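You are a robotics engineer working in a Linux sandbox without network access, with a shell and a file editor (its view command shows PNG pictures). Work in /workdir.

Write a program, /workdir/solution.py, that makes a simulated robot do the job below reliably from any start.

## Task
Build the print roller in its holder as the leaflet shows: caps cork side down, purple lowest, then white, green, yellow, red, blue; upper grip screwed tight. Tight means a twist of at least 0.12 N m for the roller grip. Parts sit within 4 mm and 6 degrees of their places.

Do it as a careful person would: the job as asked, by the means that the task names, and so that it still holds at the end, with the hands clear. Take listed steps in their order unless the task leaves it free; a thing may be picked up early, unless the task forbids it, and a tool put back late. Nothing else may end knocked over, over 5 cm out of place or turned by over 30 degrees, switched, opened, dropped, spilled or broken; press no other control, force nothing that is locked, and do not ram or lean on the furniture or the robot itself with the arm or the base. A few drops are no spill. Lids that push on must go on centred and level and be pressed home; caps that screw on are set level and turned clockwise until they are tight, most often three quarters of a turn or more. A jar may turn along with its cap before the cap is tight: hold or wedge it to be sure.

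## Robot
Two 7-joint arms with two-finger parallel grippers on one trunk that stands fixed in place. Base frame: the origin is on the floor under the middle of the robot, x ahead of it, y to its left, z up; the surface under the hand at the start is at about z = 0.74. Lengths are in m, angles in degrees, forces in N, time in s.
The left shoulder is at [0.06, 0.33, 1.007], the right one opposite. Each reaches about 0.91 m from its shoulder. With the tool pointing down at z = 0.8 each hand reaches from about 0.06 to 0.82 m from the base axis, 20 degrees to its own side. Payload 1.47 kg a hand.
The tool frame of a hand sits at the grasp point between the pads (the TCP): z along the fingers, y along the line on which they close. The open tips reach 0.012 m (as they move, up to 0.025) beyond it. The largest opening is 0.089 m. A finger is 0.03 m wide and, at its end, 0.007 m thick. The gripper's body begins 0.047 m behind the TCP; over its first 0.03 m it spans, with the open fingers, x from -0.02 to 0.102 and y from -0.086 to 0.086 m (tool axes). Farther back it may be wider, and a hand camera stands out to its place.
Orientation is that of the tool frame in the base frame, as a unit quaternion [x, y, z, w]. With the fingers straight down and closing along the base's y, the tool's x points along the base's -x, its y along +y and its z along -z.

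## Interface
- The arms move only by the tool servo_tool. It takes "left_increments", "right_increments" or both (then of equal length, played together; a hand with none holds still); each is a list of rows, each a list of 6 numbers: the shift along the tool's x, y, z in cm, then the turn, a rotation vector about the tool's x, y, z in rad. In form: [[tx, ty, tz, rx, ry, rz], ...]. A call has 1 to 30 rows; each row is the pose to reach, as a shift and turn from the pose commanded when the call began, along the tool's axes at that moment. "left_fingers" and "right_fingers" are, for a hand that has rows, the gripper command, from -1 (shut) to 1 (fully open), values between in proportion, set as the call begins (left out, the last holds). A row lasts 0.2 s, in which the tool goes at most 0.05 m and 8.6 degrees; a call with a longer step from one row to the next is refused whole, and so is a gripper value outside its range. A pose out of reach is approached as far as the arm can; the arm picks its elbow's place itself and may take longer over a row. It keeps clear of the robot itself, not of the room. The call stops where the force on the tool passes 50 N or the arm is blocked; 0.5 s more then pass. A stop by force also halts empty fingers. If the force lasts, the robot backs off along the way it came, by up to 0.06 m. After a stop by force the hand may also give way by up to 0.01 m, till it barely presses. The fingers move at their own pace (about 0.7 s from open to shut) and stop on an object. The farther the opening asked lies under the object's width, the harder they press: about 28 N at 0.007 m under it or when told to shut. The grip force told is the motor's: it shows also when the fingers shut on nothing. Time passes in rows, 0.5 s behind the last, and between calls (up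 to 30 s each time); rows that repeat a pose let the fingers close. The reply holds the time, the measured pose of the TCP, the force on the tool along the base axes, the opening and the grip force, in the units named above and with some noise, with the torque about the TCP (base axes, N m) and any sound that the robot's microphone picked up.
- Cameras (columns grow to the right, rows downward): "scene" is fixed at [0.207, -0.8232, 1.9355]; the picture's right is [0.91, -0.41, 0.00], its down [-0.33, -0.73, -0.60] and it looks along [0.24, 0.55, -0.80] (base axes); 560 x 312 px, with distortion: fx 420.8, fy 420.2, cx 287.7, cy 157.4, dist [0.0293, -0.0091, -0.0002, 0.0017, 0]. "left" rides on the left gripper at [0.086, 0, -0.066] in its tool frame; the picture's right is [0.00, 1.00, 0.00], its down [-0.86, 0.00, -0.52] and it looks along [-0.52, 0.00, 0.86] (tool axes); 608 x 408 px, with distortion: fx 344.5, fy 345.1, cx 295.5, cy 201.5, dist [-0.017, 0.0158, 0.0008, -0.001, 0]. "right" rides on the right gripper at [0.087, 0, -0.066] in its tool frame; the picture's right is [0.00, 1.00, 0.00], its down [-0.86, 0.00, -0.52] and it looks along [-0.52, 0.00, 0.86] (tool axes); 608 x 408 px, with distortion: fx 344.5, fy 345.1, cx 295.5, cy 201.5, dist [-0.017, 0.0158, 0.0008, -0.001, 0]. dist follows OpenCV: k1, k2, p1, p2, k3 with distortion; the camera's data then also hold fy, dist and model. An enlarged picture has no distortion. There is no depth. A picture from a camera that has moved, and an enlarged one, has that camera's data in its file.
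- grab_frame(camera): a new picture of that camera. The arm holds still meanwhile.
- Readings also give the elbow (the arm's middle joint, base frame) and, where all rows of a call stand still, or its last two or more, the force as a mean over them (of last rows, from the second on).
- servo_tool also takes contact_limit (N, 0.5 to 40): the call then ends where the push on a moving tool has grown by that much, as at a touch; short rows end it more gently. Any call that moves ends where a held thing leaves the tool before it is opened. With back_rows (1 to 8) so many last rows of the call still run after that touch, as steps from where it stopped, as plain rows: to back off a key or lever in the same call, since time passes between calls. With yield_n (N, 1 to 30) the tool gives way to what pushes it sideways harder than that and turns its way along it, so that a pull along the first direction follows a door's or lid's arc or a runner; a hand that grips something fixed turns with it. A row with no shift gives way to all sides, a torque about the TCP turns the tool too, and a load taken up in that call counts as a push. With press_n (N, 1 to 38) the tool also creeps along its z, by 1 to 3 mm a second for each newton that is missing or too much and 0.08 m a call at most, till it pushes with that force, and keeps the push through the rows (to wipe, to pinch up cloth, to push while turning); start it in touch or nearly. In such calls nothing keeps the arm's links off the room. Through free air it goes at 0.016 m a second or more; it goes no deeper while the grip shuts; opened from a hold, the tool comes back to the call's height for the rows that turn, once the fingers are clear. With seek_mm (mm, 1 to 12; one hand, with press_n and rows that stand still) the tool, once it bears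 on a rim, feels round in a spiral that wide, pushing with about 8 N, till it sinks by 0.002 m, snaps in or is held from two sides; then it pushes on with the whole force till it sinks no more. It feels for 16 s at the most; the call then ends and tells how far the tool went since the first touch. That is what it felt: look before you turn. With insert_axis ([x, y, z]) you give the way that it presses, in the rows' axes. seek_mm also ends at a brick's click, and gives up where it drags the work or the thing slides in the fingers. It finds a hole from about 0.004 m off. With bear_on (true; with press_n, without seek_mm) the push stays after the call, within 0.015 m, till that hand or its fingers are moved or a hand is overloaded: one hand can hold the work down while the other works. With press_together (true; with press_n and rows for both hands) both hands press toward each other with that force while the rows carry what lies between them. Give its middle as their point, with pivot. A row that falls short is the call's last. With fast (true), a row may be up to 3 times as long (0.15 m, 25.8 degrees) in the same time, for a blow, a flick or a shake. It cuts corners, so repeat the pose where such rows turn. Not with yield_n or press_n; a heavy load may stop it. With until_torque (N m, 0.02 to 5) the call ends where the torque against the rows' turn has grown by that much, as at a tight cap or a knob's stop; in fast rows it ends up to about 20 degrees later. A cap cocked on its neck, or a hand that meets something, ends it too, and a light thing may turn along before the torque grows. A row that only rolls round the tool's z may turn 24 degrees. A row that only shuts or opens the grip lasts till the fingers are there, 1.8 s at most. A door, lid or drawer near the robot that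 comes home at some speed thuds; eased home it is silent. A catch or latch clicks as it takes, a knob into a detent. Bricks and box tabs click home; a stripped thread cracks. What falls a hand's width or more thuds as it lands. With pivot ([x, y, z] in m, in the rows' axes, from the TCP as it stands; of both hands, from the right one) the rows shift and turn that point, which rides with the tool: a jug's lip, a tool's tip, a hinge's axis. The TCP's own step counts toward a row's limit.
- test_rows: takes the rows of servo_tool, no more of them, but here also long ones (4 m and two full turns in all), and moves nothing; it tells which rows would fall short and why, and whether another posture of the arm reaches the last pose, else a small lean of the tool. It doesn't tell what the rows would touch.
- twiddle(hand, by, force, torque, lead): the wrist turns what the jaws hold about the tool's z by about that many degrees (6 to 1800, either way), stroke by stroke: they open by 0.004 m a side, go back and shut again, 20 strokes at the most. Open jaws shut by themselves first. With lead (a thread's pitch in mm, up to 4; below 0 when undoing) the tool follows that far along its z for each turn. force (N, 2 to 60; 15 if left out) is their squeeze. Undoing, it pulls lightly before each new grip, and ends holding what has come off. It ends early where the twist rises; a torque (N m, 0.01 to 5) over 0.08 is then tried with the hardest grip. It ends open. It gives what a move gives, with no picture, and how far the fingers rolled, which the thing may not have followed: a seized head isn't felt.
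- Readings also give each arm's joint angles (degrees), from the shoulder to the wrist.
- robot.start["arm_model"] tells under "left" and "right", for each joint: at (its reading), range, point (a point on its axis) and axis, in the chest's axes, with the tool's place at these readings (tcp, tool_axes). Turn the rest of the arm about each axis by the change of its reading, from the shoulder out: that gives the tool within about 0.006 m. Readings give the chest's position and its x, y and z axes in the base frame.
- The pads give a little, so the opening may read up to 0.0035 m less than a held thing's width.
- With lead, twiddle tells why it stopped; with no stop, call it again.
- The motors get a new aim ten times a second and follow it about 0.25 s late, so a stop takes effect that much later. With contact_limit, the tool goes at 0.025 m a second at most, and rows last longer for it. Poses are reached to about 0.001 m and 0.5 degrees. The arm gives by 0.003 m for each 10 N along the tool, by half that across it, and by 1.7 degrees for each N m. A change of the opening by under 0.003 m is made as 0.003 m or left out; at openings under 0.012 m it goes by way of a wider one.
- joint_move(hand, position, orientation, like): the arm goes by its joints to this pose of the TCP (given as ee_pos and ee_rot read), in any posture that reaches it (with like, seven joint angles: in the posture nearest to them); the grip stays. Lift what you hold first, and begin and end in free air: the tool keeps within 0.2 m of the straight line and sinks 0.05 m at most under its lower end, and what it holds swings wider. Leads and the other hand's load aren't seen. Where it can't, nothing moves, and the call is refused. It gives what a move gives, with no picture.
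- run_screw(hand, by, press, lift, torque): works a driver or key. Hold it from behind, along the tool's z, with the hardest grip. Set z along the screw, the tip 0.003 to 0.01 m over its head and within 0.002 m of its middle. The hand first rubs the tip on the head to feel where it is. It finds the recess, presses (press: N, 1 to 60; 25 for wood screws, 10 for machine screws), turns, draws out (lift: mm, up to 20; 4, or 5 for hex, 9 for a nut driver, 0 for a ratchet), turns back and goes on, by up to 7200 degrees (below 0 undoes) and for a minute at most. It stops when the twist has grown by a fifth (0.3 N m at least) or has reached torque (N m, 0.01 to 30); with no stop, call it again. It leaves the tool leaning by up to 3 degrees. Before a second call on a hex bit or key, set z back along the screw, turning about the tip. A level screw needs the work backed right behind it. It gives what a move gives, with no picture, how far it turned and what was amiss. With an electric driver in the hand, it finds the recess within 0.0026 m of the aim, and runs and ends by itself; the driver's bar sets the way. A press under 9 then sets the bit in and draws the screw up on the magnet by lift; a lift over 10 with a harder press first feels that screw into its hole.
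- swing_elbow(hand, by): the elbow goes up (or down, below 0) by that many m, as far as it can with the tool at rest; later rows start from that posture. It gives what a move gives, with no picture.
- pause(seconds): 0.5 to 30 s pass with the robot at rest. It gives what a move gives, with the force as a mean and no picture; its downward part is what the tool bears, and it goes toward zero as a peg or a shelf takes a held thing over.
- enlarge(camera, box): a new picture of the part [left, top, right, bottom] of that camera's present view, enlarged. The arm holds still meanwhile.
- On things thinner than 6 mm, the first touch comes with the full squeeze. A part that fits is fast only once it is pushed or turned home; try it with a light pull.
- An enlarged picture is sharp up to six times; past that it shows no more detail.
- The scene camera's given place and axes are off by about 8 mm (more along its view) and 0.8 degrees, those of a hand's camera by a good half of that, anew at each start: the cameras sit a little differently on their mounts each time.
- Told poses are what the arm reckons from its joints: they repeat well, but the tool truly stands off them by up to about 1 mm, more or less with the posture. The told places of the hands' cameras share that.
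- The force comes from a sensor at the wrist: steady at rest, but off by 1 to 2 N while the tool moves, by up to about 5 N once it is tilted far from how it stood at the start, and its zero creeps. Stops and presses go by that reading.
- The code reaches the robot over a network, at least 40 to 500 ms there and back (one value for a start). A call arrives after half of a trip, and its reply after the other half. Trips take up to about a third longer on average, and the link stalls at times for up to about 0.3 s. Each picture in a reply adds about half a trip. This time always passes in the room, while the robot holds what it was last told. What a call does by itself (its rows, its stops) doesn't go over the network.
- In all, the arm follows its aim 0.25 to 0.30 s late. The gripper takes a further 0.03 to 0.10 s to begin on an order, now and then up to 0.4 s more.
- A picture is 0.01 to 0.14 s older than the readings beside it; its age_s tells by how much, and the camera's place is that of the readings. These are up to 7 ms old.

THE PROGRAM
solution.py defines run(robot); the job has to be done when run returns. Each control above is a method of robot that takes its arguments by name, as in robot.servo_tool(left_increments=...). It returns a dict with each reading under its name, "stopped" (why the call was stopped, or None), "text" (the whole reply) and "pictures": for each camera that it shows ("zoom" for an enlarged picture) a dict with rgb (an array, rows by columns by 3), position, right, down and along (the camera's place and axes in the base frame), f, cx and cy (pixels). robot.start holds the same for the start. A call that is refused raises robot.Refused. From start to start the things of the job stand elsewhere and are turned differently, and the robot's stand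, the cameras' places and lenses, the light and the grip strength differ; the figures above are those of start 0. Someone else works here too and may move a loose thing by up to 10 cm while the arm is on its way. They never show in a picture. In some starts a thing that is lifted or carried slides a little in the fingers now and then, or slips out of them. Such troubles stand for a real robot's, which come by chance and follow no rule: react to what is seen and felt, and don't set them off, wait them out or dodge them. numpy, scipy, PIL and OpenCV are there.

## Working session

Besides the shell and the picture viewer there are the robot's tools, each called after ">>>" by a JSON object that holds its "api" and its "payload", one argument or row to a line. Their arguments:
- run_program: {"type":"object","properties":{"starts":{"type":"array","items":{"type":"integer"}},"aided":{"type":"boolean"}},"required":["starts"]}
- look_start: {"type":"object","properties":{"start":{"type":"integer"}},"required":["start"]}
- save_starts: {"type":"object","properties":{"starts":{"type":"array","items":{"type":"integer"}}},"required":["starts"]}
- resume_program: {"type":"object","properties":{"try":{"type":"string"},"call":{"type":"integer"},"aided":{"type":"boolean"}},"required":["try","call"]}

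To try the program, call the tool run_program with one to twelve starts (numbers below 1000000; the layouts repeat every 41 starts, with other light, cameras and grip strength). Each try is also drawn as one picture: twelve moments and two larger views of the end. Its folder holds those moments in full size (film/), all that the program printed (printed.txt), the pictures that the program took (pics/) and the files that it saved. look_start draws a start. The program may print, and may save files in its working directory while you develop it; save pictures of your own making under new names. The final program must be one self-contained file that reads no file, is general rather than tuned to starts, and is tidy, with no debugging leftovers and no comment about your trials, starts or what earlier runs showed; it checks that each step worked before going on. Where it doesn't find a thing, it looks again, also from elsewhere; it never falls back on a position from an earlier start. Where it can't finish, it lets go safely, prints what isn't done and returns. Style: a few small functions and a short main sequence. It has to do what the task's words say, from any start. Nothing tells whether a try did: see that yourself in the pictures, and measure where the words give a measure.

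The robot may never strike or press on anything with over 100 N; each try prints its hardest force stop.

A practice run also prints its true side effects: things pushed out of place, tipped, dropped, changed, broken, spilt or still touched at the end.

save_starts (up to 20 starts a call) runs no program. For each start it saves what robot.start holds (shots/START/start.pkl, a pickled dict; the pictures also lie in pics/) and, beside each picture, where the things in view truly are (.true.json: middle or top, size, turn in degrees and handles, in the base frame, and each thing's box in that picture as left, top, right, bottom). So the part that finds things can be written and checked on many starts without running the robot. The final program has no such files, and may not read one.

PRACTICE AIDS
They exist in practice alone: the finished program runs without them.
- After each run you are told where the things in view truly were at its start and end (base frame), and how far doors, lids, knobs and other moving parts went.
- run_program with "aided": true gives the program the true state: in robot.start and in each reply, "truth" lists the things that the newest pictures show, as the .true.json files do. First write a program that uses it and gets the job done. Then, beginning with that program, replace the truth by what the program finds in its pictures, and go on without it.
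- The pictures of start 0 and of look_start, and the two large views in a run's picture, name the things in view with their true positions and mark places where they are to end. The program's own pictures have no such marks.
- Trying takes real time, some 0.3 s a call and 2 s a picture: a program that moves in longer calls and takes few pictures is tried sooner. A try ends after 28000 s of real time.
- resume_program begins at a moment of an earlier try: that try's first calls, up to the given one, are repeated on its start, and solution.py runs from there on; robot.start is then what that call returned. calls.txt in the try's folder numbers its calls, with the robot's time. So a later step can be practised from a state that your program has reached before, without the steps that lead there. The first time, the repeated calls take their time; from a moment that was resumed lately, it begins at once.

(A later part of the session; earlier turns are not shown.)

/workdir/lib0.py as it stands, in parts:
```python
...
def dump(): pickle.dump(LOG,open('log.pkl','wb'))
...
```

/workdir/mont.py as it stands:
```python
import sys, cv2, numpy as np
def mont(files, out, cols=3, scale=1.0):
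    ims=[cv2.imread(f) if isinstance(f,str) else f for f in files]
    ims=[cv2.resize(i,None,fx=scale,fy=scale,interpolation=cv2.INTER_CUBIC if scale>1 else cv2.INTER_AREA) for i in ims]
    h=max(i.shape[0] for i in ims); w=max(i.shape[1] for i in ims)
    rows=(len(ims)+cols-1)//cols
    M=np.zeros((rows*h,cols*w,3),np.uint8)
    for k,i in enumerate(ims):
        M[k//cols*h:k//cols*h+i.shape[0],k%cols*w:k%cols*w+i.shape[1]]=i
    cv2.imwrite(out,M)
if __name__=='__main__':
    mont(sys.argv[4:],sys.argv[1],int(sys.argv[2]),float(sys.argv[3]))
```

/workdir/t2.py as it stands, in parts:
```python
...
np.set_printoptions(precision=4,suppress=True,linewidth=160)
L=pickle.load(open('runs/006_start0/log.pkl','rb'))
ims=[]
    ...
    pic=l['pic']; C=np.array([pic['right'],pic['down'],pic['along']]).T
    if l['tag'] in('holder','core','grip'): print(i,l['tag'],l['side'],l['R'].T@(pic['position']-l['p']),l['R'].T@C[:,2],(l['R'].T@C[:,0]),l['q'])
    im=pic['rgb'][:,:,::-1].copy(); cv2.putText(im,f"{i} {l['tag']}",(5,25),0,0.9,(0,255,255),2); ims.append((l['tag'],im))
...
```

View /workdir/v/a.png

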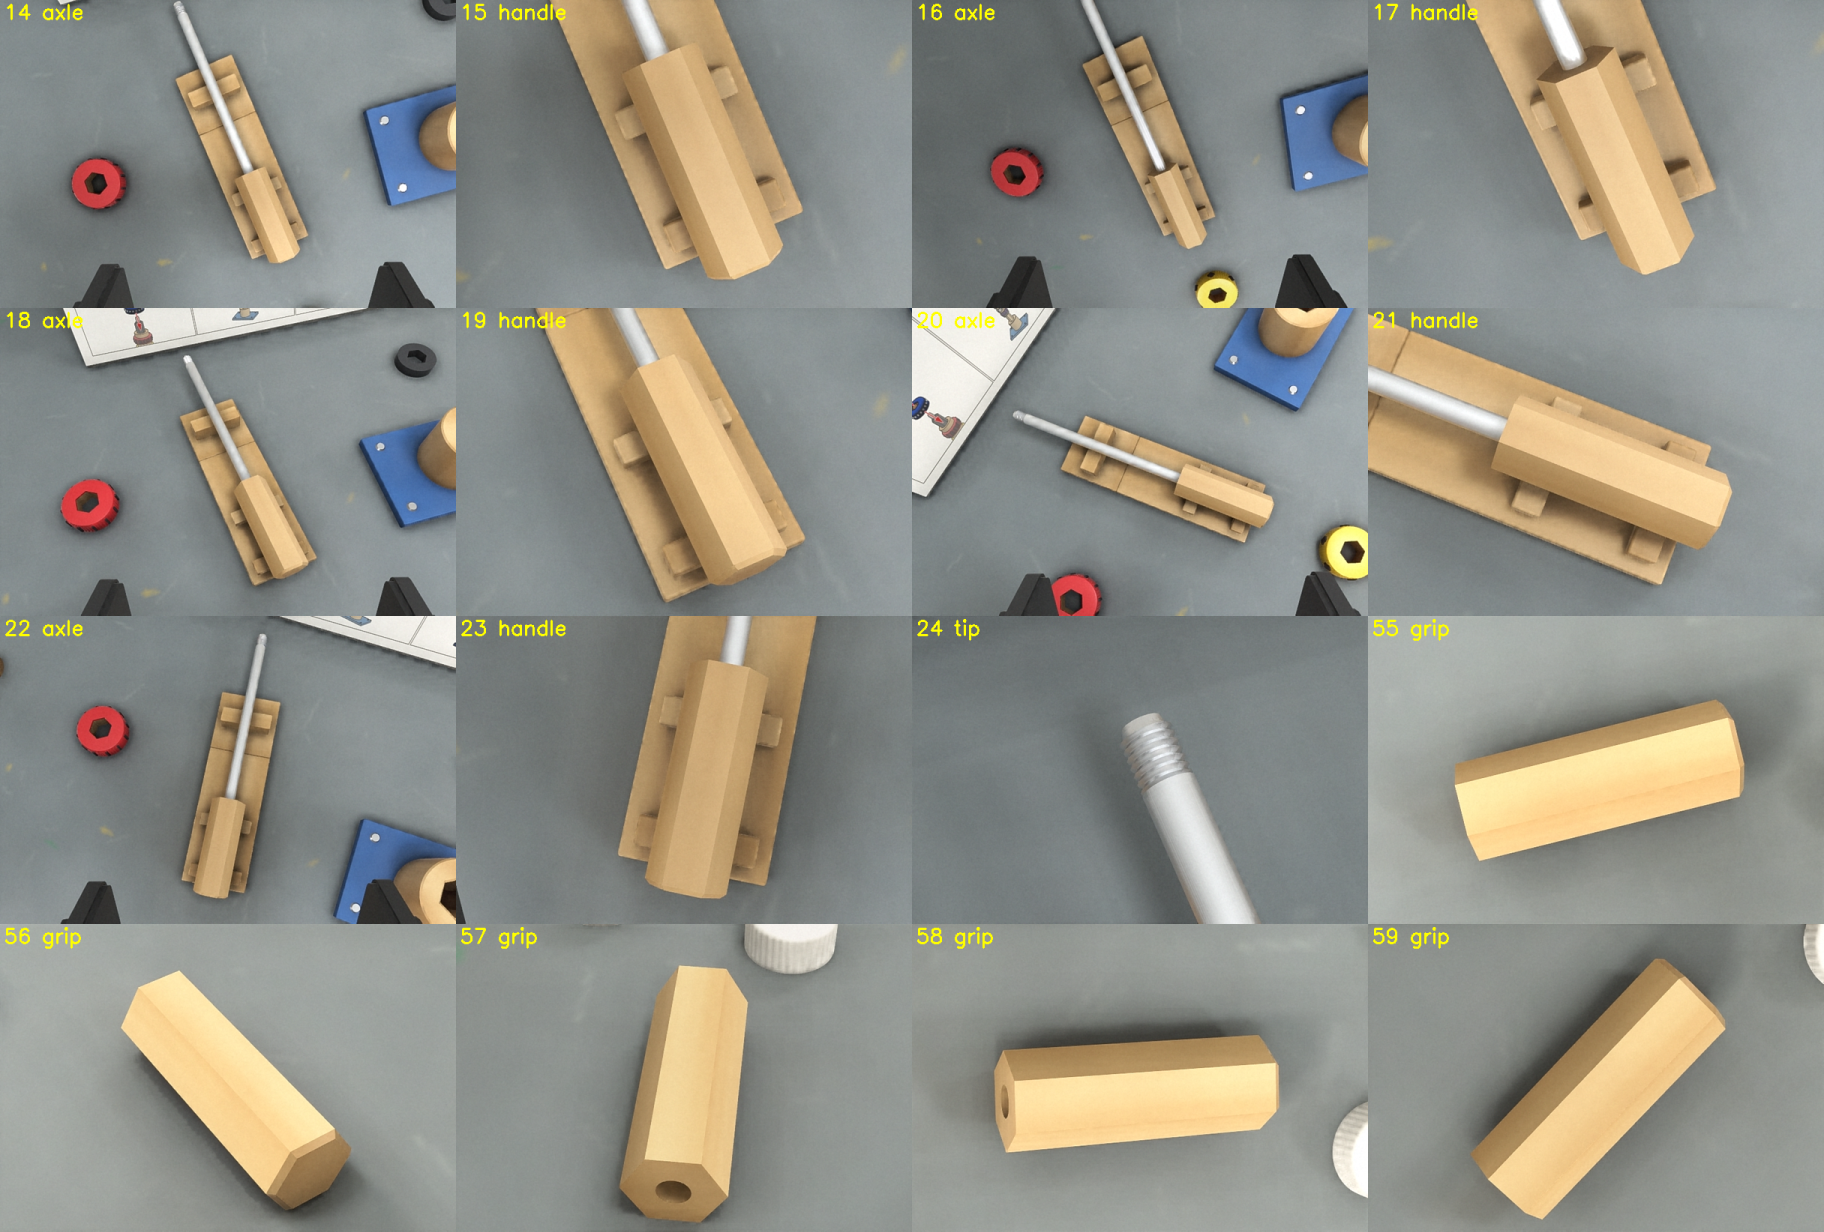

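View /workdir/v/b.png

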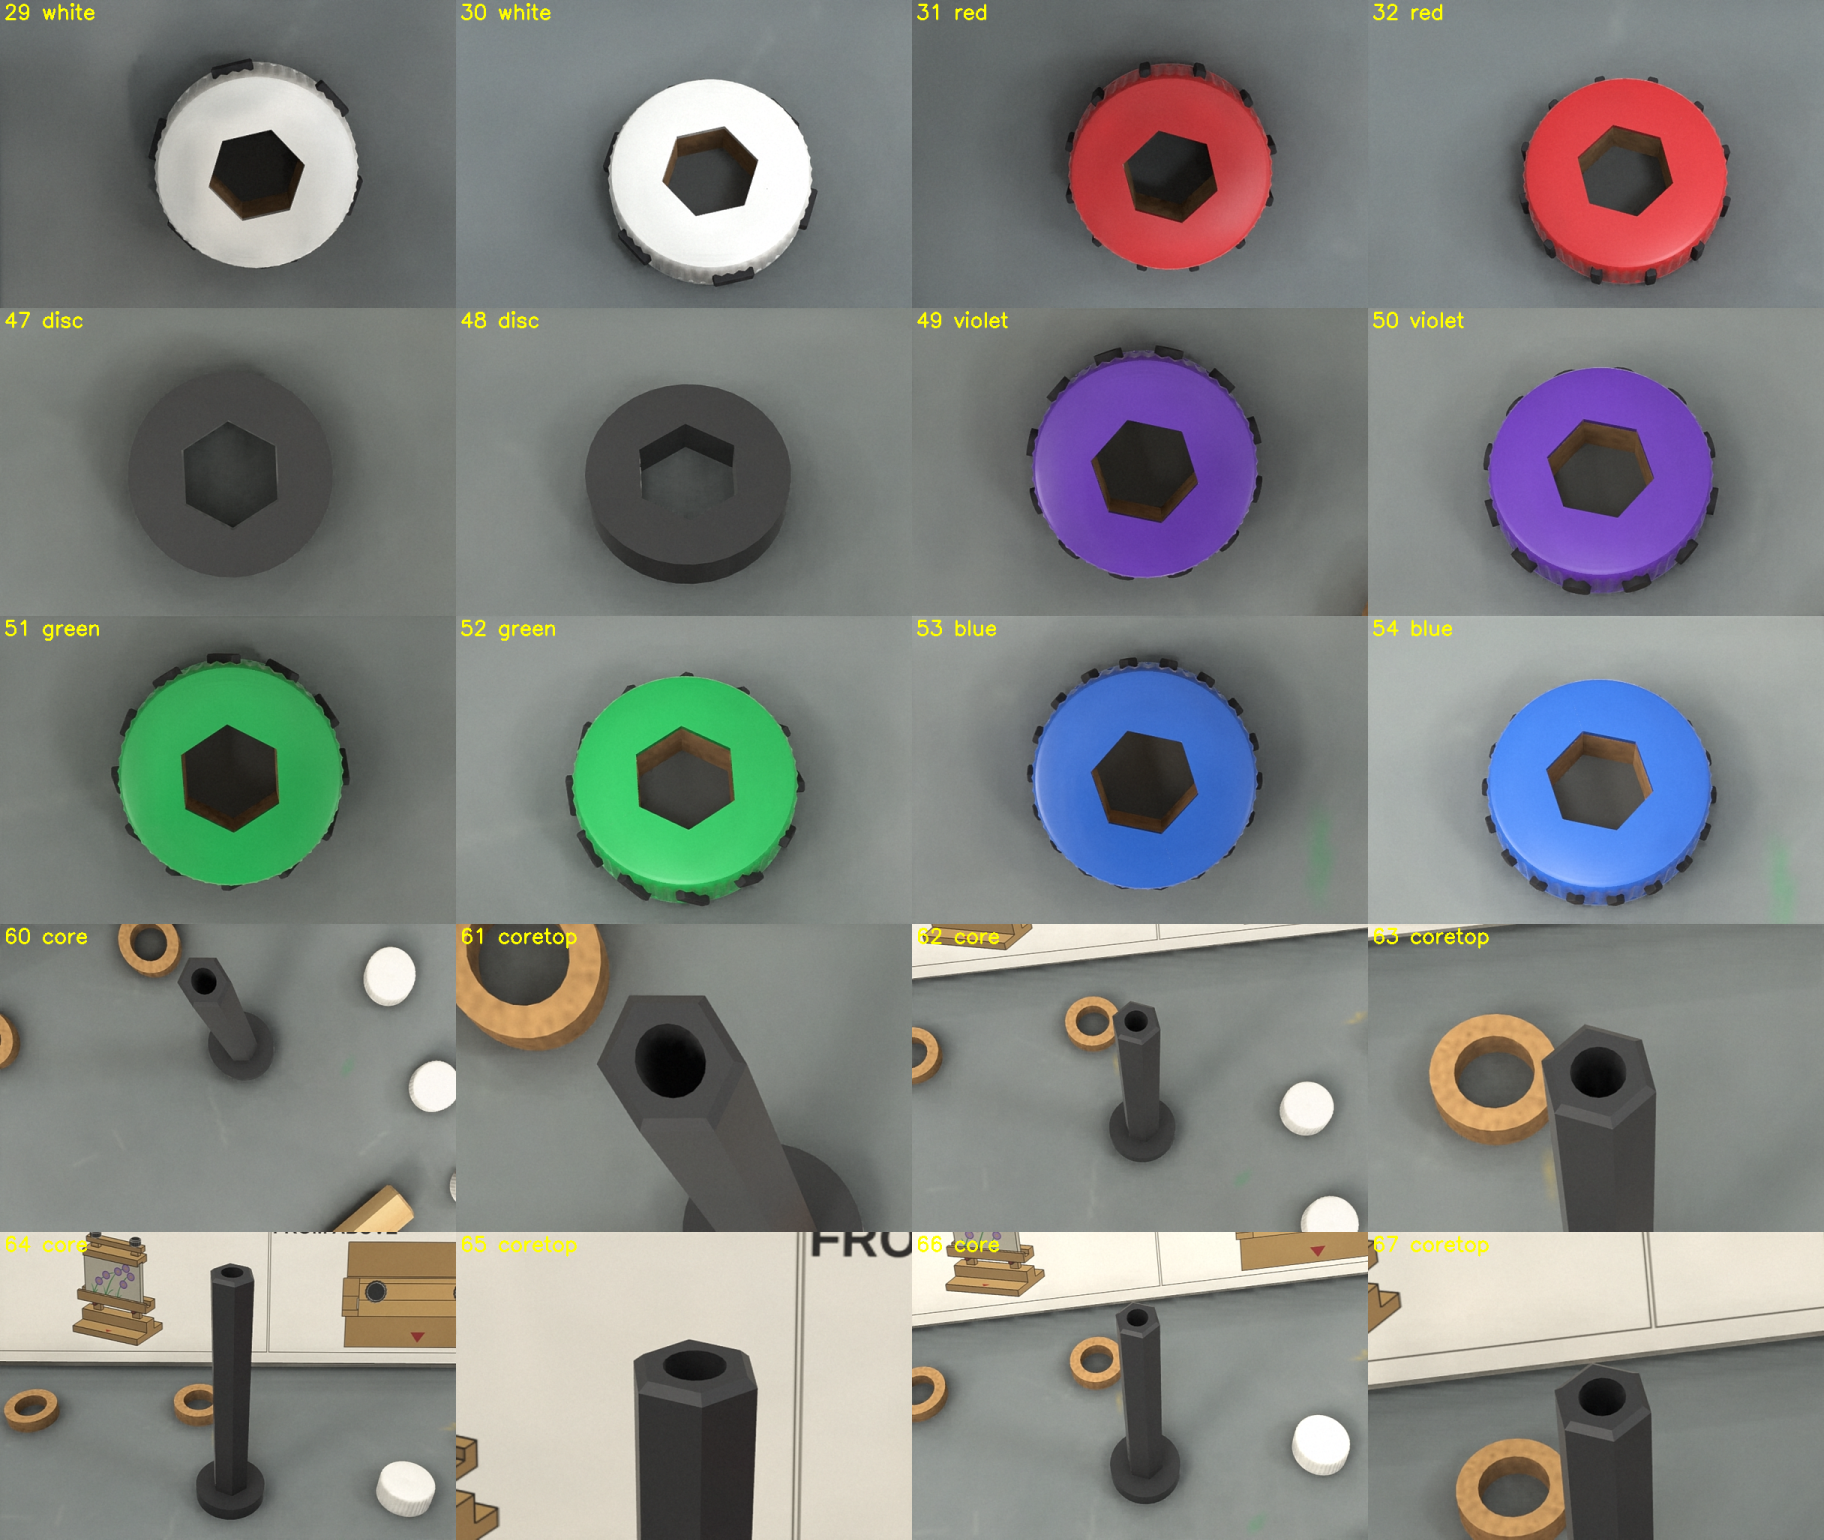

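```bash
cd /workdir; mkdir -p src; cat > src/a_geom.py <<'E'
import itertools

import cv2
import numpy as np
from scipy.optimize import least_squares
from scipy.spatial.transform import Rotation

MM = 0.001
DEG = np.pi / 180
UP = np.array([0.0, 0.0, 1.0])


# ---------------------------------------------------------------- poses (4 x 4 matrices)

def frame(rotation=None, at=(0, 0, 0)):
    pose = np.eye(4)
    if rotation is not None:
        pose[:3, :3] = rotation
    pose[:3, 3] = at
    return pose


def shift(x=0.0, y=0.0, z=0.0):
    return frame(at=(x, y, z))


def rotation_by(vector):
    return cv2.Rodrigues(np.asarray(vector, float))[0]


def turn(axis, degrees):
    return frame(rotation_by(np.eye(3)["xyz".index(axis)] * degrees * DEG))


def nudge(step):
    """The pose of a six-vector: a shift, then a rotation vector."""
    return frame(rotation_by(step[3:]), step[:3])


def as_step(pose):
    return np.r_[pose[:3, 3], Rotation.from_matrix(pose[:3, :3]).as_rotvec()]


def inverse(pose):
    return frame(pose[:3, :3].T, -pose[:3, :3].T @ pose[:3, 3])


def carried(pose, points):
    return np.asarray(points) @ pose[:3, :3].T + pose[:3, 3]


def heading(vector):
    return np.arctan2(vector[1], vector[0]) / DEG


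def wrapped(angle, period=360.0):
    return (angle + period / 2) % period - period / 2


def leaning(azimuth, lean):
    """Fingers down, leaning toward the azimuth, with the camera on the upper side."""
    return turn("z", azimuth) @ turn("y", -lean) @ turn("x", 180)

E
cat > src/b_shape.py <<'E'

# ---------------------------------------------------------------- shapes (drawn in mm)

def polygon(radius, corners):
    angles = np.arange(corners) * 2 * np.pi / corners
    return radius * MM * np.column_stack([np.cos(angles), np.sin(angles)])


def circle(diameter):
    return polygon(diameter / 2, 48)


def hexagon(across_flats):
    return polygon(across_flats / np.sqrt(3), 6)


def rectangle(x0, x1, y0, y1):
    return np.array([[x0, y0], [x1, y0], [x1, y1], [x0, y1]]) * MM


def ray_span(outline, low, high, starts, ways):
    """Where rays enter and leave an upright prism (enter > leave: they miss it)."""
    sides = np.roll(outline, -1, 0) - outline
    normals = np.column_stack([sides[:, 1], -sides[:, 0], 0 * sides[:, 0]])
    normals /= np.linalg.norm(normals, axis=1, keepdims=True)
    limits = np.r_[(normals[:, :2] * outline).sum(1), high, -low]
    normals = np.vstack([normals, UP, -UP])
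    rate = ways @ normals.T + 1e-12
    reach = (limits - starts @ normals.T) / rate
    return np.where(rate < 0, reach, 0).max(1), np.where(rate > 0, reach, 1).min(1)


class Shape:
    """Prisms (outline, low, high, hole) along z, and the rims (outline, z) that show on them."""

    def __init__(self, prisms, rims=(), spacing=1.5):
        self.prisms = [(outline, low * MM, high * MM, hole) for outline, low, high, hole in prisms]
        self.rims = [(outline, z * MM) for outline, z in rims]
        self.spacing = spacing * MM

    def hides(self, points, eye):
        ways = eye - points
        length = np.linalg.norm(ways, axis=1)
        hidden = np.zeros(len(points), bool)
        for outline, low, high, hole in self.prisms:
            enter, leave = ray_span(outline, low, high, points, ways)
            through = np.maximum(leave - enter, 0)
            if hole is not None:
                enter, leave = ray_span(hole, low, high, points, ways)
                through -= np.maximum(leave - enter, 0)
            hidden |= through * length > 0.3 * MM
        return hidden

    def edges(self, eye):
        """Points on the edges that show from the eye, and their directions."""
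        lines = []
        for outline, z in self.rims:
            corners = np.column_stack([outline, np.full(len(outline), z)])
            lines += zip(corners, np.roll(corners, -1, 0))
        for outline, low, high, _ in self.prisms:
            if len(outline) > 6:
                radius = np.linalg.norm(outline[0])
                aside = np.arccos(min(1.0, radius / np.linalg.norm(eye[:2])))
                angles = heading(eye) * DEG + np.array([-aside, aside])
                outline = radius * np.column_stack([np.cos(angles), np.sin(angles)])
            if high - low > 15 * MM:
                lines += [(np.r_[corner, low], np.r_[corner, high]) for corner in outline]
        first, last = np.array(lines).transpose(1, 0, 2)
        lengths = np.linalg.norm(last - first, axis=1)
        counts = np.clip(np.round(lengths / self.spacing), 1, 24).astype(int)
        line = np.repeat(np.arange(len(counts)), counts)
        part = np.concatenate([(np.arange(n) + 1) / (n + 1) for n in counts])
        points = first[line] + part[:, None] * (last - first)[line]
        shown = ~self.hides(points, eye)
        return points[shown], ((last - first) / lengths[:, None])[line][shown]

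E
cat > src/c_view.py <<'E'

# ---------------------------------------------------------------- fitting shapes to pictures

class View:
    """A picture without distortion, with its camera's pose and the things that stand in its way."""

    def __init__(self, picture, mount_error, screens=()):
        self.f, self.centre = picture["f"], np.array([picture["cx"], picture["cy"]])
        self.rgb = picture["rgb"]
        if "dist" in picture:
            plain = np.array([[self.f, 0, self.centre[0]], [0, self.f, self.centre[1]], [0, 0, 1]])
            lens = plain.copy()
            lens[1, 1] = picture["fy"]
            self.rgb = cv2.undistort(self.rgb, lens, np.asarray(picture["dist"], float), None, plain)
        axes = np.column_stack([picture["right"], picture["down"], picture["along"]])
        self.told = frame(Rotation.from_matrix(axes).as_matrix(), picture["position"])
        self.pose = self.told @ mount_error
        self.screens = list(screens)

    def project(self, points):
        local = carried(inverse(self.pose), points)
        return self.centre + self.f * local[..., :2] / np.maximum(local[..., 2:], 1e-3)

    def shows(self, points):
        pixels = self.project(points)
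        shown = ((pixels > 4) & (pixels < np.array(self.rgb.shape[1::-1]) - 5)).all(1)
        for shape, pose in self.screens:
            back = inverse(pose)
            shown &= ~shape.hides(carried(back, points), carried(back, self.pose[:3, 3]))
        return shown

    def pixels_per_m(self, point):
        return self.f / max(carried(inverse(self.pose), point)[2], 0.02)

    def sample(self, image, pixels):
        pixels = np.asarray(pixels, np.float32)
        return cv2.remap(image, pixels[..., 0], pixels[..., 1], cv2.INTER_LINEAR,
                         borderMode=cv2.BORDER_REPLICATE)

    def outline(self, shape, pose):
        """The shape's visible edge points (in its own frame), their pixels and their normals."""
        points, ways = shape.edges(carried(inverse(pose), self.pose[:3, 3]))
        shown = self.shows(carried(pose, points))
        points, ways = points[shown], ways[shown]
        pixels = self.project(carried(pose, points))
        along = self.project(carried(pose, points + 0.1 * MM * ways)) - pixels
        along /= np.linalg.norm(along, axis=1, keepdims=True) + 1e-12
        return points, pixels, along[:, ::-1] * [1, -1]

    def smooth(self, blur):
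        """The picture on a scale that evens out light and shade, and the grain of its gradient."""
        image = cv2.GaussianBlur(np.sqrt(self.rgb.astype(np.float32) + 4), (0, 0), blur)
        grain = np.median(np.linalg.norm(image[::4, 2::4] - image[::4, :-2:4], axis=2)) / 2
        return image, max(grain, 0.004)


def best_overlap(view, shape, guesses, reach):
    """Slides each guess across the picture, up to reach, to where its edges match best."""
    scale = view.pixels_per_m(guesses[0][:3, 3])
    stride = max(1.0, 0.4 * MM * scale, reach * scale / 20)
    image, grain = view.smooth(stride)
    dy, dx = np.gradient(image, axis=(0, 1))
    tensor = np.dstack([(dx * dx).sum(2), (dx * dy).sum(2), (dy * dy).sum(2)])
    span = np.arange(-int(reach * scale / stride), int(reach * scale / stride) + 1) * stride
    moves = np.array(list(itertools.product(span, span)))
    best = (-1.0, guesses[0])
    for guess in guesses:
        points, pixels, normals = view.outline(shape, guess)
        if len(points) < 8:
            continue
        xx, xy, yy = view.sample(tensor, pixels[:, None] + moves).transpose(2, 0, 1)
        nx, ny = normals[:, :1], normals[:, 1:]
        across = xx * nx * nx + 2 * xy * nx * ny + yy * ny * ny
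        whole = xx + yy + (3 * grain) ** 2
        scores = ((across / whole) ** 4 * whole ** 0.2).mean(0)
        if scores.max() > best[0]:
            depth = carried(inverse(view.pose), carried(guess, points))[:, 2].mean()
            move = view.pose[:3, :2] @ moves[scores.argmax()] * depth / view.f
            best = (scores.max(), shift(*move) @ guess)
    return best[1]


def edge_offsets(view, image, pixels, normals, window):
    """For each pixel, how far along its normal the likeliest edge lies, and how strong it is."""
    steps = np.arange(-int(window) - 2, int(window) + 3)
    along = normals[:, ::-1] * [1, -1]
    line = pixels[:, None] + steps[:, None] * normals[:, None]
    profile = np.mean([view.sample(image, line + k * along[:, None]) for k in (-1.5, 0, 1.5)], 0)
    slope = np.linalg.norm(profile[:, 2:] - profile[:, :-2], axis=2) / 2
    before, here, after = slope[:, :-2], slope[:, 1:-1], slope[:, 2:]
    peaks = np.where((here >= before) & (here > after), here, 0)
    pick = np.arange(len(pixels)), (np.sqrt(peaks) * np.exp(-(steps[2:-2] / window) ** 2)).argmax(1)
    bend = np.minimum(before[pick] - 2 * here[pick] + after[pick], -1e-9)
    fraction = np.clip((before[pick] - after[pick]) / (2 * bend), -0.5, 0.5)
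    return steps[2:-2][pick[1]] + fraction, peaks[pick]


def fit_edges(view, shape, start, expected, spread):
    """Refines a pose, held near the expected one by the spread (mm, degrees; along its own axes).

    Returns the pose and the share of the shape's visible edges that the picture confirms."""
    spread = np.asarray(spread) * np.repeat([MM, DEG], 3)
    scale = view.pixels_per_m(start[:3, 3])
    image, grain = view.smooth(max(0.8, 0.08 * MM * scale))
    step = as_step(inverse(expected) @ start)
    for width in (1.6, 1.2, 0.9, 0.7, 0.5, 0.4, 0.4):
        points, pixels, normals = view.outline(shape, expected @ nudge(step))
        if len(points) < 12:
            return start, 0.0
        window = max(2.0, width * MM * scale)
        offsets, strength = edge_offsets(view, image, pixels, normals, window)
        trust = strength ** 2 / (strength ** 2 + (4 * grain) ** 2)
        moved = [view.project(carried(expected @ nudge(step + d), points)) for d in np.eye(6) * 1e-5]
        rates = np.column_stack([((m - pixels) * normals).sum(1) for m in moved]) / 1e-5
        noise = max(1.0, 0.3 * MM * scale)
        change = np.zeros(6)
        for _ in range(4):
            misses = offsets - rates @ change
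            weights = trust / (1 + (misses / (0.4 * window)) ** 2) ** 2 / noise ** 2
            normal = rates.T @ (rates * weights[:, None]) + np.diag(spread ** -2.0)
            change = np.linalg.solve(normal, rates.T @ (weights * offsets) - step / spread ** 2)
        step += change
    confirmed = (np.abs(misses) < max(1.0, 0.25 * MM * scale)) & (strength > 3 * grain)
    return expected @ nudge(step), confirmed.mean()

E
cat src/a_geom.py src/b_shape.py src/c_view.py > vis.py
cat > dims.py <<'E'
from vis import *
import pickle,sys
from mont import mont
np.set_printoptions(precision=3,suppress=True,linewidth=160)
L=pickle.load(open('runs/006_start0/log.pkl','rb'))
def draw(view,shape,pose):
    im=cv2.resize(view.rgb[:,:,::-1],None,fx=2,fy=2,interpolation=cv2.INTER_CUBIC)
    _,px,n=view.outline(shape,pose)
    for p in px: cv2.circle(im,(int(round((p[0]*2+.5)*8)),int(round((p[1]*2+.5)*8))),10,(255,0,255),-1,cv2.LINE_AA,3)
    return im
def holder(d):
    px,py,pz,D,H,af,af2,ch=d
    plate=rectangle(-px/2,px/2,-py/2,py/2)
    return Shape([(plate,0,pz,None),(circle(D),pz,H-ch,hexagon(af)),(circle(D),H-ch,H,hexagon(af2))],[(plate,0),(plate,pz),(circle(D),pz),(circle(D),H),(hexagon(af),H-ch),(hexagon(af2),H)])
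def fitdims(views,make,d0,poses,sd,free=None,widths=(1.5,1,0.7,0.5,0.4,0.3,0.3)):
    """joint fit of dims and one pose per view; sd prior on dims"""
    d=np.array(d0,float); poses=list(poses); n=len(d); sd=np.array(sd,float)
    for width in widths:
        rows=[];ys=[];ws=[]
        for k,(v,P) in enumerate(zip(views,poses)):
            sh=make(d); eye=carried(inverse(P),v.pose[:3,3])
            sc=v.pixels_per_m(P[:3,3]); img,gr=v.smooth(max(0.8,0.08*MM*sc))
            hid=Shape.hides; 
            Shape.hides=lambda s,p,e:np.zeros(len(p),bool)
            allp,allw=sh.edges(eye)
            dp=[]
            for i in range(n):
                dd=d.copy(); dd[i]+=1e-4; q=make(dd).edges(eye)[0]; dp.append(q if len(q)==len(allp) else allp)
            Shape.hides=hid
            m=~sh.hides(allp,eye)&v.shows(carried(P,allp))
            pts=allp[m]; px=v.project(carried(P,pts)); al=v.project(carried(P,pts+1e-4*allw[m]))-px; al/=np.linalg.norm(al,axis=1)[:,None]; nr=al[:,::-1]*[1,-1]
            win=max(2,width*MM*sc); off,st=edge_offsets(v,img,px,nr,win)
            J=np.zeros((len(pts),n+6*len(views)))
            for i in range(n): J[:,i]=((v.project(carried(P,dp[i][m]))-px)*nr).sum(1)/1e-4
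            for i,e in enumerate(np.eye(6)*1e-5): J[:,n+6*k+i]=((v.project(carried(P@nudge(e),pts))-px)*nr).sum(1)/1e-5
            rows.append(J); ys.append(off); ws.append(np.c_[st**2/(st**2+(4*gr)**2),np.full(len(off),win)])
        J=np.vstack(rows);y=np.concatenate(ys);w=np.vstack(ws); x=np.zeros(J.shape[1])
        ps=np.array(free if free is not None else [5,5,5,3,3,3])*np.repeat([MM,DEG],3)
        pr=np.r_[sd,np.tile(ps,len(views))]**-2.
        for _ in range(5):
            r=y-J@x; ww=w[:,0]/(1+(r/(0.4*w[:,1]))**2)**2
            x=np.linalg.solve(J.T@(J*ww[:,None])+np.diag(pr),J.T@(ww*y)-pr*np.r_[d-d0,np.zeros(6*len(views))])
        d=d+x[:n]; poses=[P@nudge(x[n+6*k:n+6*k+6]) for k,P in enumerate(poses)]
    return d,poses,np.median(np.abs(r))
def handeye(views,poses):
    seen=[inverse(v.pose)@P for v,P in zip(views,poses)]
    H0=shift(*poses[0][:3,3])
    def res(x):
        E=nudge(x[:6]); H=H0@nudge(np.r_[x[6:9],0,0,x[9]])
        return np.concatenate([as_step(inverse(H)@v.told@E@s)/np.repeat([0.5*MM,0.1*DEG],3) for v,s in zip(views,seen)]+[x[:6]/np.repeat([4*MM,0.4*DEG],3)])
    r=least_squares(res,np.zeros(10),x_scale=1e-3)
    return r.x,H0[:3,3]+r.x[6:9],r.fun[:-6].reshape(-1,6)*np.repeat([.5,.1],3)
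if __name__=='__main__':
  E={}
  for side in('left','right'):
    views=[View(l['pic'],np.eye(4)) for l in L if l['tag']=='holderz' and l['side']==side]
    d0=[80,120,6,50,41,22.6,25.6,1.5]
    sh=holder(d0); G=shift(0.638,0.005,0.74)
    poses=[best_overlap(v,sh,[G],0.01) for v in views]
    d,poses,r=fitdims(views,holder,d0,poses,[2,0.001,2,3,3,1,1,1],widths=(4,3,2,1.5,1,0.7,0.5,0.4,0.3,0.3))
    print(side,d,r)
    x,H,res=handeye(views,poses); print(x[:3]*1000,x[3:6]/DEG,H*1000,x[9]/DEG); print(res)
    E[side]=nudge(x[:6])
  pickle.dump(E,open('E0.pkl','wb'))
  mont([draw(v,holder(d),P) for v,P in zip(views,poses)][1:7],'v/a.png',3,0.5)
E
time python3 dims.py
```

```text
left [ 79.926 120.      7.324  52.161  45.056  22.841  22.611   0.578] 0.12643671676368604
[ -2.679  -1.865 -11.838] [ 0.177 -0.573  0.451] [638.538   4.218 739.647] 0.07880299656432577
[[-0.157  0.14   0.144  0.061  0.13  -0.038]
 [ 0.12  -0.013  0.241 -0.01   0.013 -0.033]
 [-0.189 -0.146  0.077  0.009  0.057 -0.006]
 [-0.194  0.141 -0.059 -0.034  0.115 -0.007]
 [-0.011  0.337 -0.065  0.116  0.063 -0.036]
 [ 0.153 -0.172  0.046 -0.077 -0.114  0.035]
 [ 0.278 -0.288 -0.385 -0.076 -0.153  0.085]]
right [ 79.962 120.      0.044  52.154  37.726  23.015  22.62    0.682] 0.11970146943639827
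[-0.713 -1.052  7.958] [ 0.127  0.078 -0.221] [638.281   5.551 747.644] -0.12279254994377993
[[-0.373  0.167  0.124  0.011  0.095  0.044]
 [-0.011 -0.136  0.126  0.01   0.068  0.008]
 [-0.022  0.14   0.08  -0.023  0.064  0.04 ]
 [-0.159  0.115 -0.023  0.116  0.138 -0.044]
 [ 0.042  0.306  0.098 -0.11   0.083  0.167]
 [ 0.182 -0.504 -0.032  0.006 -0.08  -0.118]
 [ 0.341 -0.088 -0.373  0.075 -0.138 -0.096]]
real	0m2.121s
user	0m3.289s
sys	0m0.168s
```

View /workdir/v/a.png

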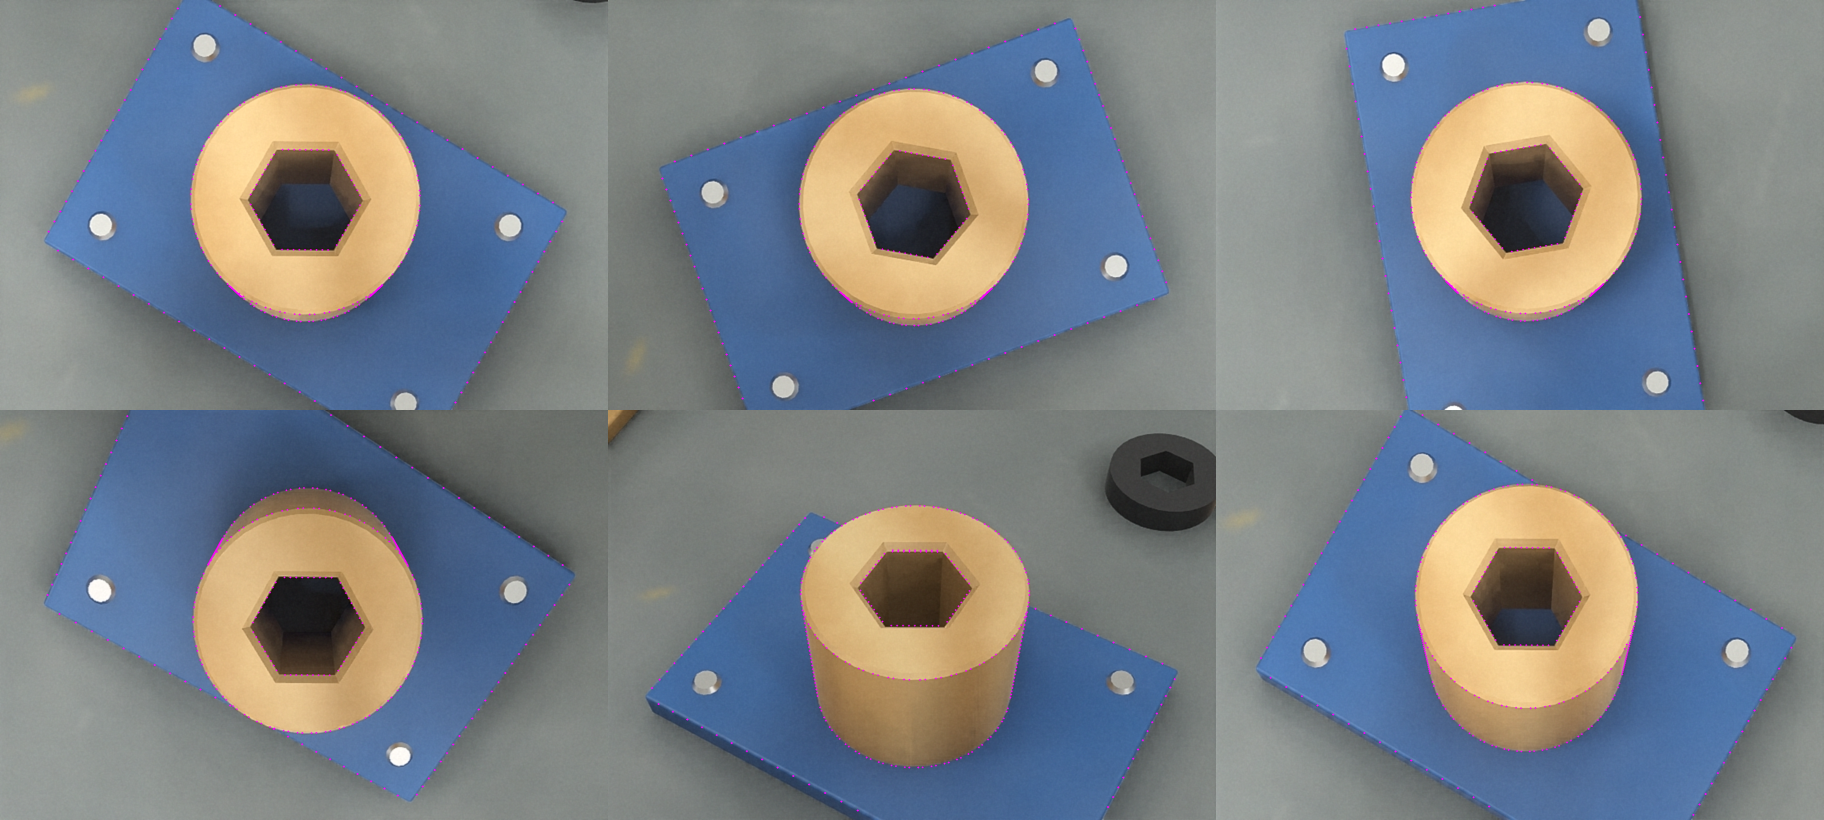

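```bash
cd /workdir; cat > dims2.py <<'E'
from dims import *
def holder(d):
    px,py,pz,D,H,af,Hh,af2,H2=d
    plate=rectangle(-px/2,px/2,-py/2,py/2)
    return Shape([(plate,0,pz,None),(circle(D),pz,H,hexagon(af))],[(plate,0),(plate,pz),(circle(D),pz),(circle(D),H),(hexagon(af),Hh)])
E={}
for side in('left','right'):
    views=[View(l['pic'],np.eye(4)) for l in L if l['tag']=='holderz' and l['side']==side]
    d0=[80,120,8,52,45.5,22.8,45,25.6,46]
    sh=holder(d0); G=shift(0.638,0.005,0.74)
    poses=[best_overlap(v,sh,[G],0.01) for v in views]
    d,poses,r=fitdims(views,holder,d0,poses,[2,0.001,0.001,3,3,1,1,1,1],widths=(4,3,2,1.5,1,0.7,0.5,0.4,0.3,0.3))
    x,H,res=handeye(views,poses); print(side,d,r); print(x[:3]*1000,x[3:6]/DEG,H*1000,x[9]/DEG)
    E[side]=nudge(x[:6])
pickle.dump(E,open('E0.pkl','wb'))
ims=[]
def go(tags,make,d0,sd,G,yaws=(0,),free=None,reach=0.004,show=2,skip=()):
    views=[View(l['pic'],E[l['side']]) for i,l in enumerate(L) if l['tag'] in tags and i not in skip]
    poses=[best_overlap(v,make(d0),[G@turn('z',a) for a in yaws],reach) for v in views]
    d,poses,r=fitdims(views,make,d0,poses,sd,free=free)
    print(tags,d,round(r,2)); print('   ',[np.round(P[:3,3]*1000,1).tolist()+[round(float(heading(P[:3,0])),1)] for P in poses][:5])
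    ims.extend([draw(v,make(d),P) for v,P in zip(views,poses)][-show:])
def cap(d):
    D,D0,H,Hr,af=d
    return Shape([(circle(D0),0,Hr-1,hexagon(af)),(circle(D),Hr-1,H,hexagon(af))],[(circle(D0),0),(circle(D),Hr),(hexagon(af),H),(hexagon(af),0)])
def disc(d):
    D,H,af=d
    return Shape([(circle(D),0,H,hexagon(af))],[(circle(D),0),(circle(D),H),(hexagon(af),H),(hexagon(af),0)])
def ring(d):
    D,H,af=d
    return Shape([(circle(D),0,H,circle(af))],[(circle(D),0),(circle(D),H),(circle(af),H),(circle(af),0)])
fl=[3,3,0.05,0.05,0.05,10]
for n,P in (('yellow',[0.514,0.152]),('white',[0.528,0.395]),('red',[0.68,0.29]),('violet',[0.608,-0.146]),('green',[0.711,-0.215]),('blue',[0.537,-0.362])):
    go([n],cap,[38,39,12,11.5,16.8],[1,1,0.01,1,1],shift(*P,0.74),range(0,60,5),fl,show=1)
go(['disc'],disc,[36,8,16.8],[1,1,1],shift(0.751,-0.023,0.74),range(0,60,5),fl,show=1)
go(['ring'],ring,[31,8,19.5],[1,1,1],shift(0.48,0.249,0.74),(0,),fl,show=1)
def core(d):
    D,hf,af,H1,af2,H2,b=d
    return Shape([(circle(D),0,hf,None),(hexagon(af),hf,H1,None),(hexagon(af2),H1,H2,None)],[(circle(D),0),(circle(D),hf),(hexagon(af),hf),(hexagon(af),H1),(hexagon(af2),H2),(circle(b),H2)])
go(['core','coretop'],core,[36,8,16,128,14,129,8.8],[1,1,1,1,1,0.01,1],shift(0.74,-0.429,0.74),range(0,60,5),[3,3,0.3,.1,.1,10],show=4)
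def grip(d):
    af,H1,af2,H2,b=d
    return Shape([(hexagon(af),0,H1,None),(hexagon(af2),H1,H2,None)],[(hexagon(af),0),(hexagon(af),H1),(hexagon(af2),H2),(circle(b),0)])
def lying(x,y,z,az,L): return shift(x,y,z)@turn('z',az)@turn('y',90)@turn('z',90)@shift(0,0,-L/2)
go(['grip'],grip,[22,68.5,19,70,8.5],[1,1,1,1,1],lying(0.614,-0.44,0.751,-76,0.07),(0,),[3,0.2,3,.1,2,.1],show=2)
def axle(d):
    af,H0,af2,H1,b,H2,b2,H3=d
    return Shape([(hexagon(af2),0,H0,None),(hexagon(af),H0,H1,None),(circle(b),H1,H2,None),(circle(b2),H2,H3,None)],[(hexagon(af2),0),(hexagon(af),H0),(hexagon(af),H1),(circle(b),H1),(circle(b),H2),(circle(b2),H3)])
go(['axle','handle','tip'],axle,[22,1.5,19,70,8,200,6,209],[1,1,1,1,1,1,1,0.01],lying(0.689,0.174,0.763,8,0.209),(0,),[3,0.2,1,.2,1,.2],show=2)
mont(ims,'v/a.png',4,0.4)
E
time python3 dims2.py
```

```text
left [ 79.922 120.      8.     52.18   45.697  22.653  45.236  25.6    46.   ] 0.0962825332682557
[ -2.699  -1.754 -11.915] [ 0.204 -0.562  0.415] [638.569   4.202 739.075] 0.13105000434801461
right [ 79.965 120.      8.     52.176  45.663  22.692  45.166  25.6    46.   ] 0.08726845318122281
[-0.7   -0.98   7.856] [ 0.145  0.074 -0.212] [638.305   5.565 739.785] -0.13113749747827055
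['yellow'] [38.696 40.185 11.999 11.826 16.709] 0.18
    [[513.1, 150.8, 740.1, 32.9], [513.1, 150.6, 739.8, 33.0]]
['white'] [38.732 40.195 11.999 11.77  16.664] 0.23
    [[527.4, 393.3, 740.0, 32.7], [527.5, 393.6, 739.8, 32.8]]
['red'] [38.603 40.217 11.999 11.441 16.707] 0.12
    [[679.2, 288.6, 740.1, 3.4], [679.4, 288.3, 739.9, 3.5]]
['violet'] [38.96  40.316 11.999 12.142 16.81 ] 0.29
    [[607.9, -145.6, 740.0, 28.3], [608.1, -145.9, 739.8, 28.2]]
['green'] [38.778 40.328 11.999 11.762 16.776] 0.27
    [[710.9, -214.2, 740.0, 14.1], [710.5, -214.2, 739.7, 14.1]]
['blue'] [38.753 40.413 11.999 11.649 16.754] 0.11
    [[536.2, -362.3, 740.2, 28.5], [535.9, -362.0, 739.6, 28.6]]
['disc'] [36.208  8.041 16.781] 0.13
    [[749.9, -23.0, 740.0, 22.7], [750.1, -23.0, 739.6, 22.9]]
['ring'] [31.105  7.895 19.234] 0.14
    [[479.9, 247.5, 739.8, 0.0], [479.9, 247.6, 740.0, -0.0]]
['core', 'coretop'] [ 36.088   7.903  16.042 127.647  13.415 129.      8.605] 0.1
    [[740.1, -428.7, 740.0, 5.4], [739.8, -428.9, 740.8, 5.6], [739.6, -428.3, 739.6, 5.4], [740.0, -428.7, 739.9, 5.6], [739.5, -429.2, 739.5, 5.0]]
['grip'] [22.179 68.786 19.089 70.302  8.388] 0.06
    [[605.3, -405.8, 751.0, 13.9], [605.6, -406.1, 750.9, 13.9], [605.4, -405.9, 751.2, 13.9], [604.3, -406.0, 750.6, 13.9], [604.7, -405.3, 751.4, 14.0]]
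['axle', 'handle', 'tip'] [ 22.096   0.697  18.899  70.114   7.569 199.157   5.545 209.   ] 0.1
    [[584.8, 159.1, 763.2, 97.8], [584.7, 158.9, 763.2, 97.8], [585.2, 159.3, 763.1, 97.8], [584.6, 158.8, 762.7, 97.8], [584.3, 158.8, 762.6, 97.8]]
real	0m5.333s
user	0m7.975s
sys	0m0.244s
```

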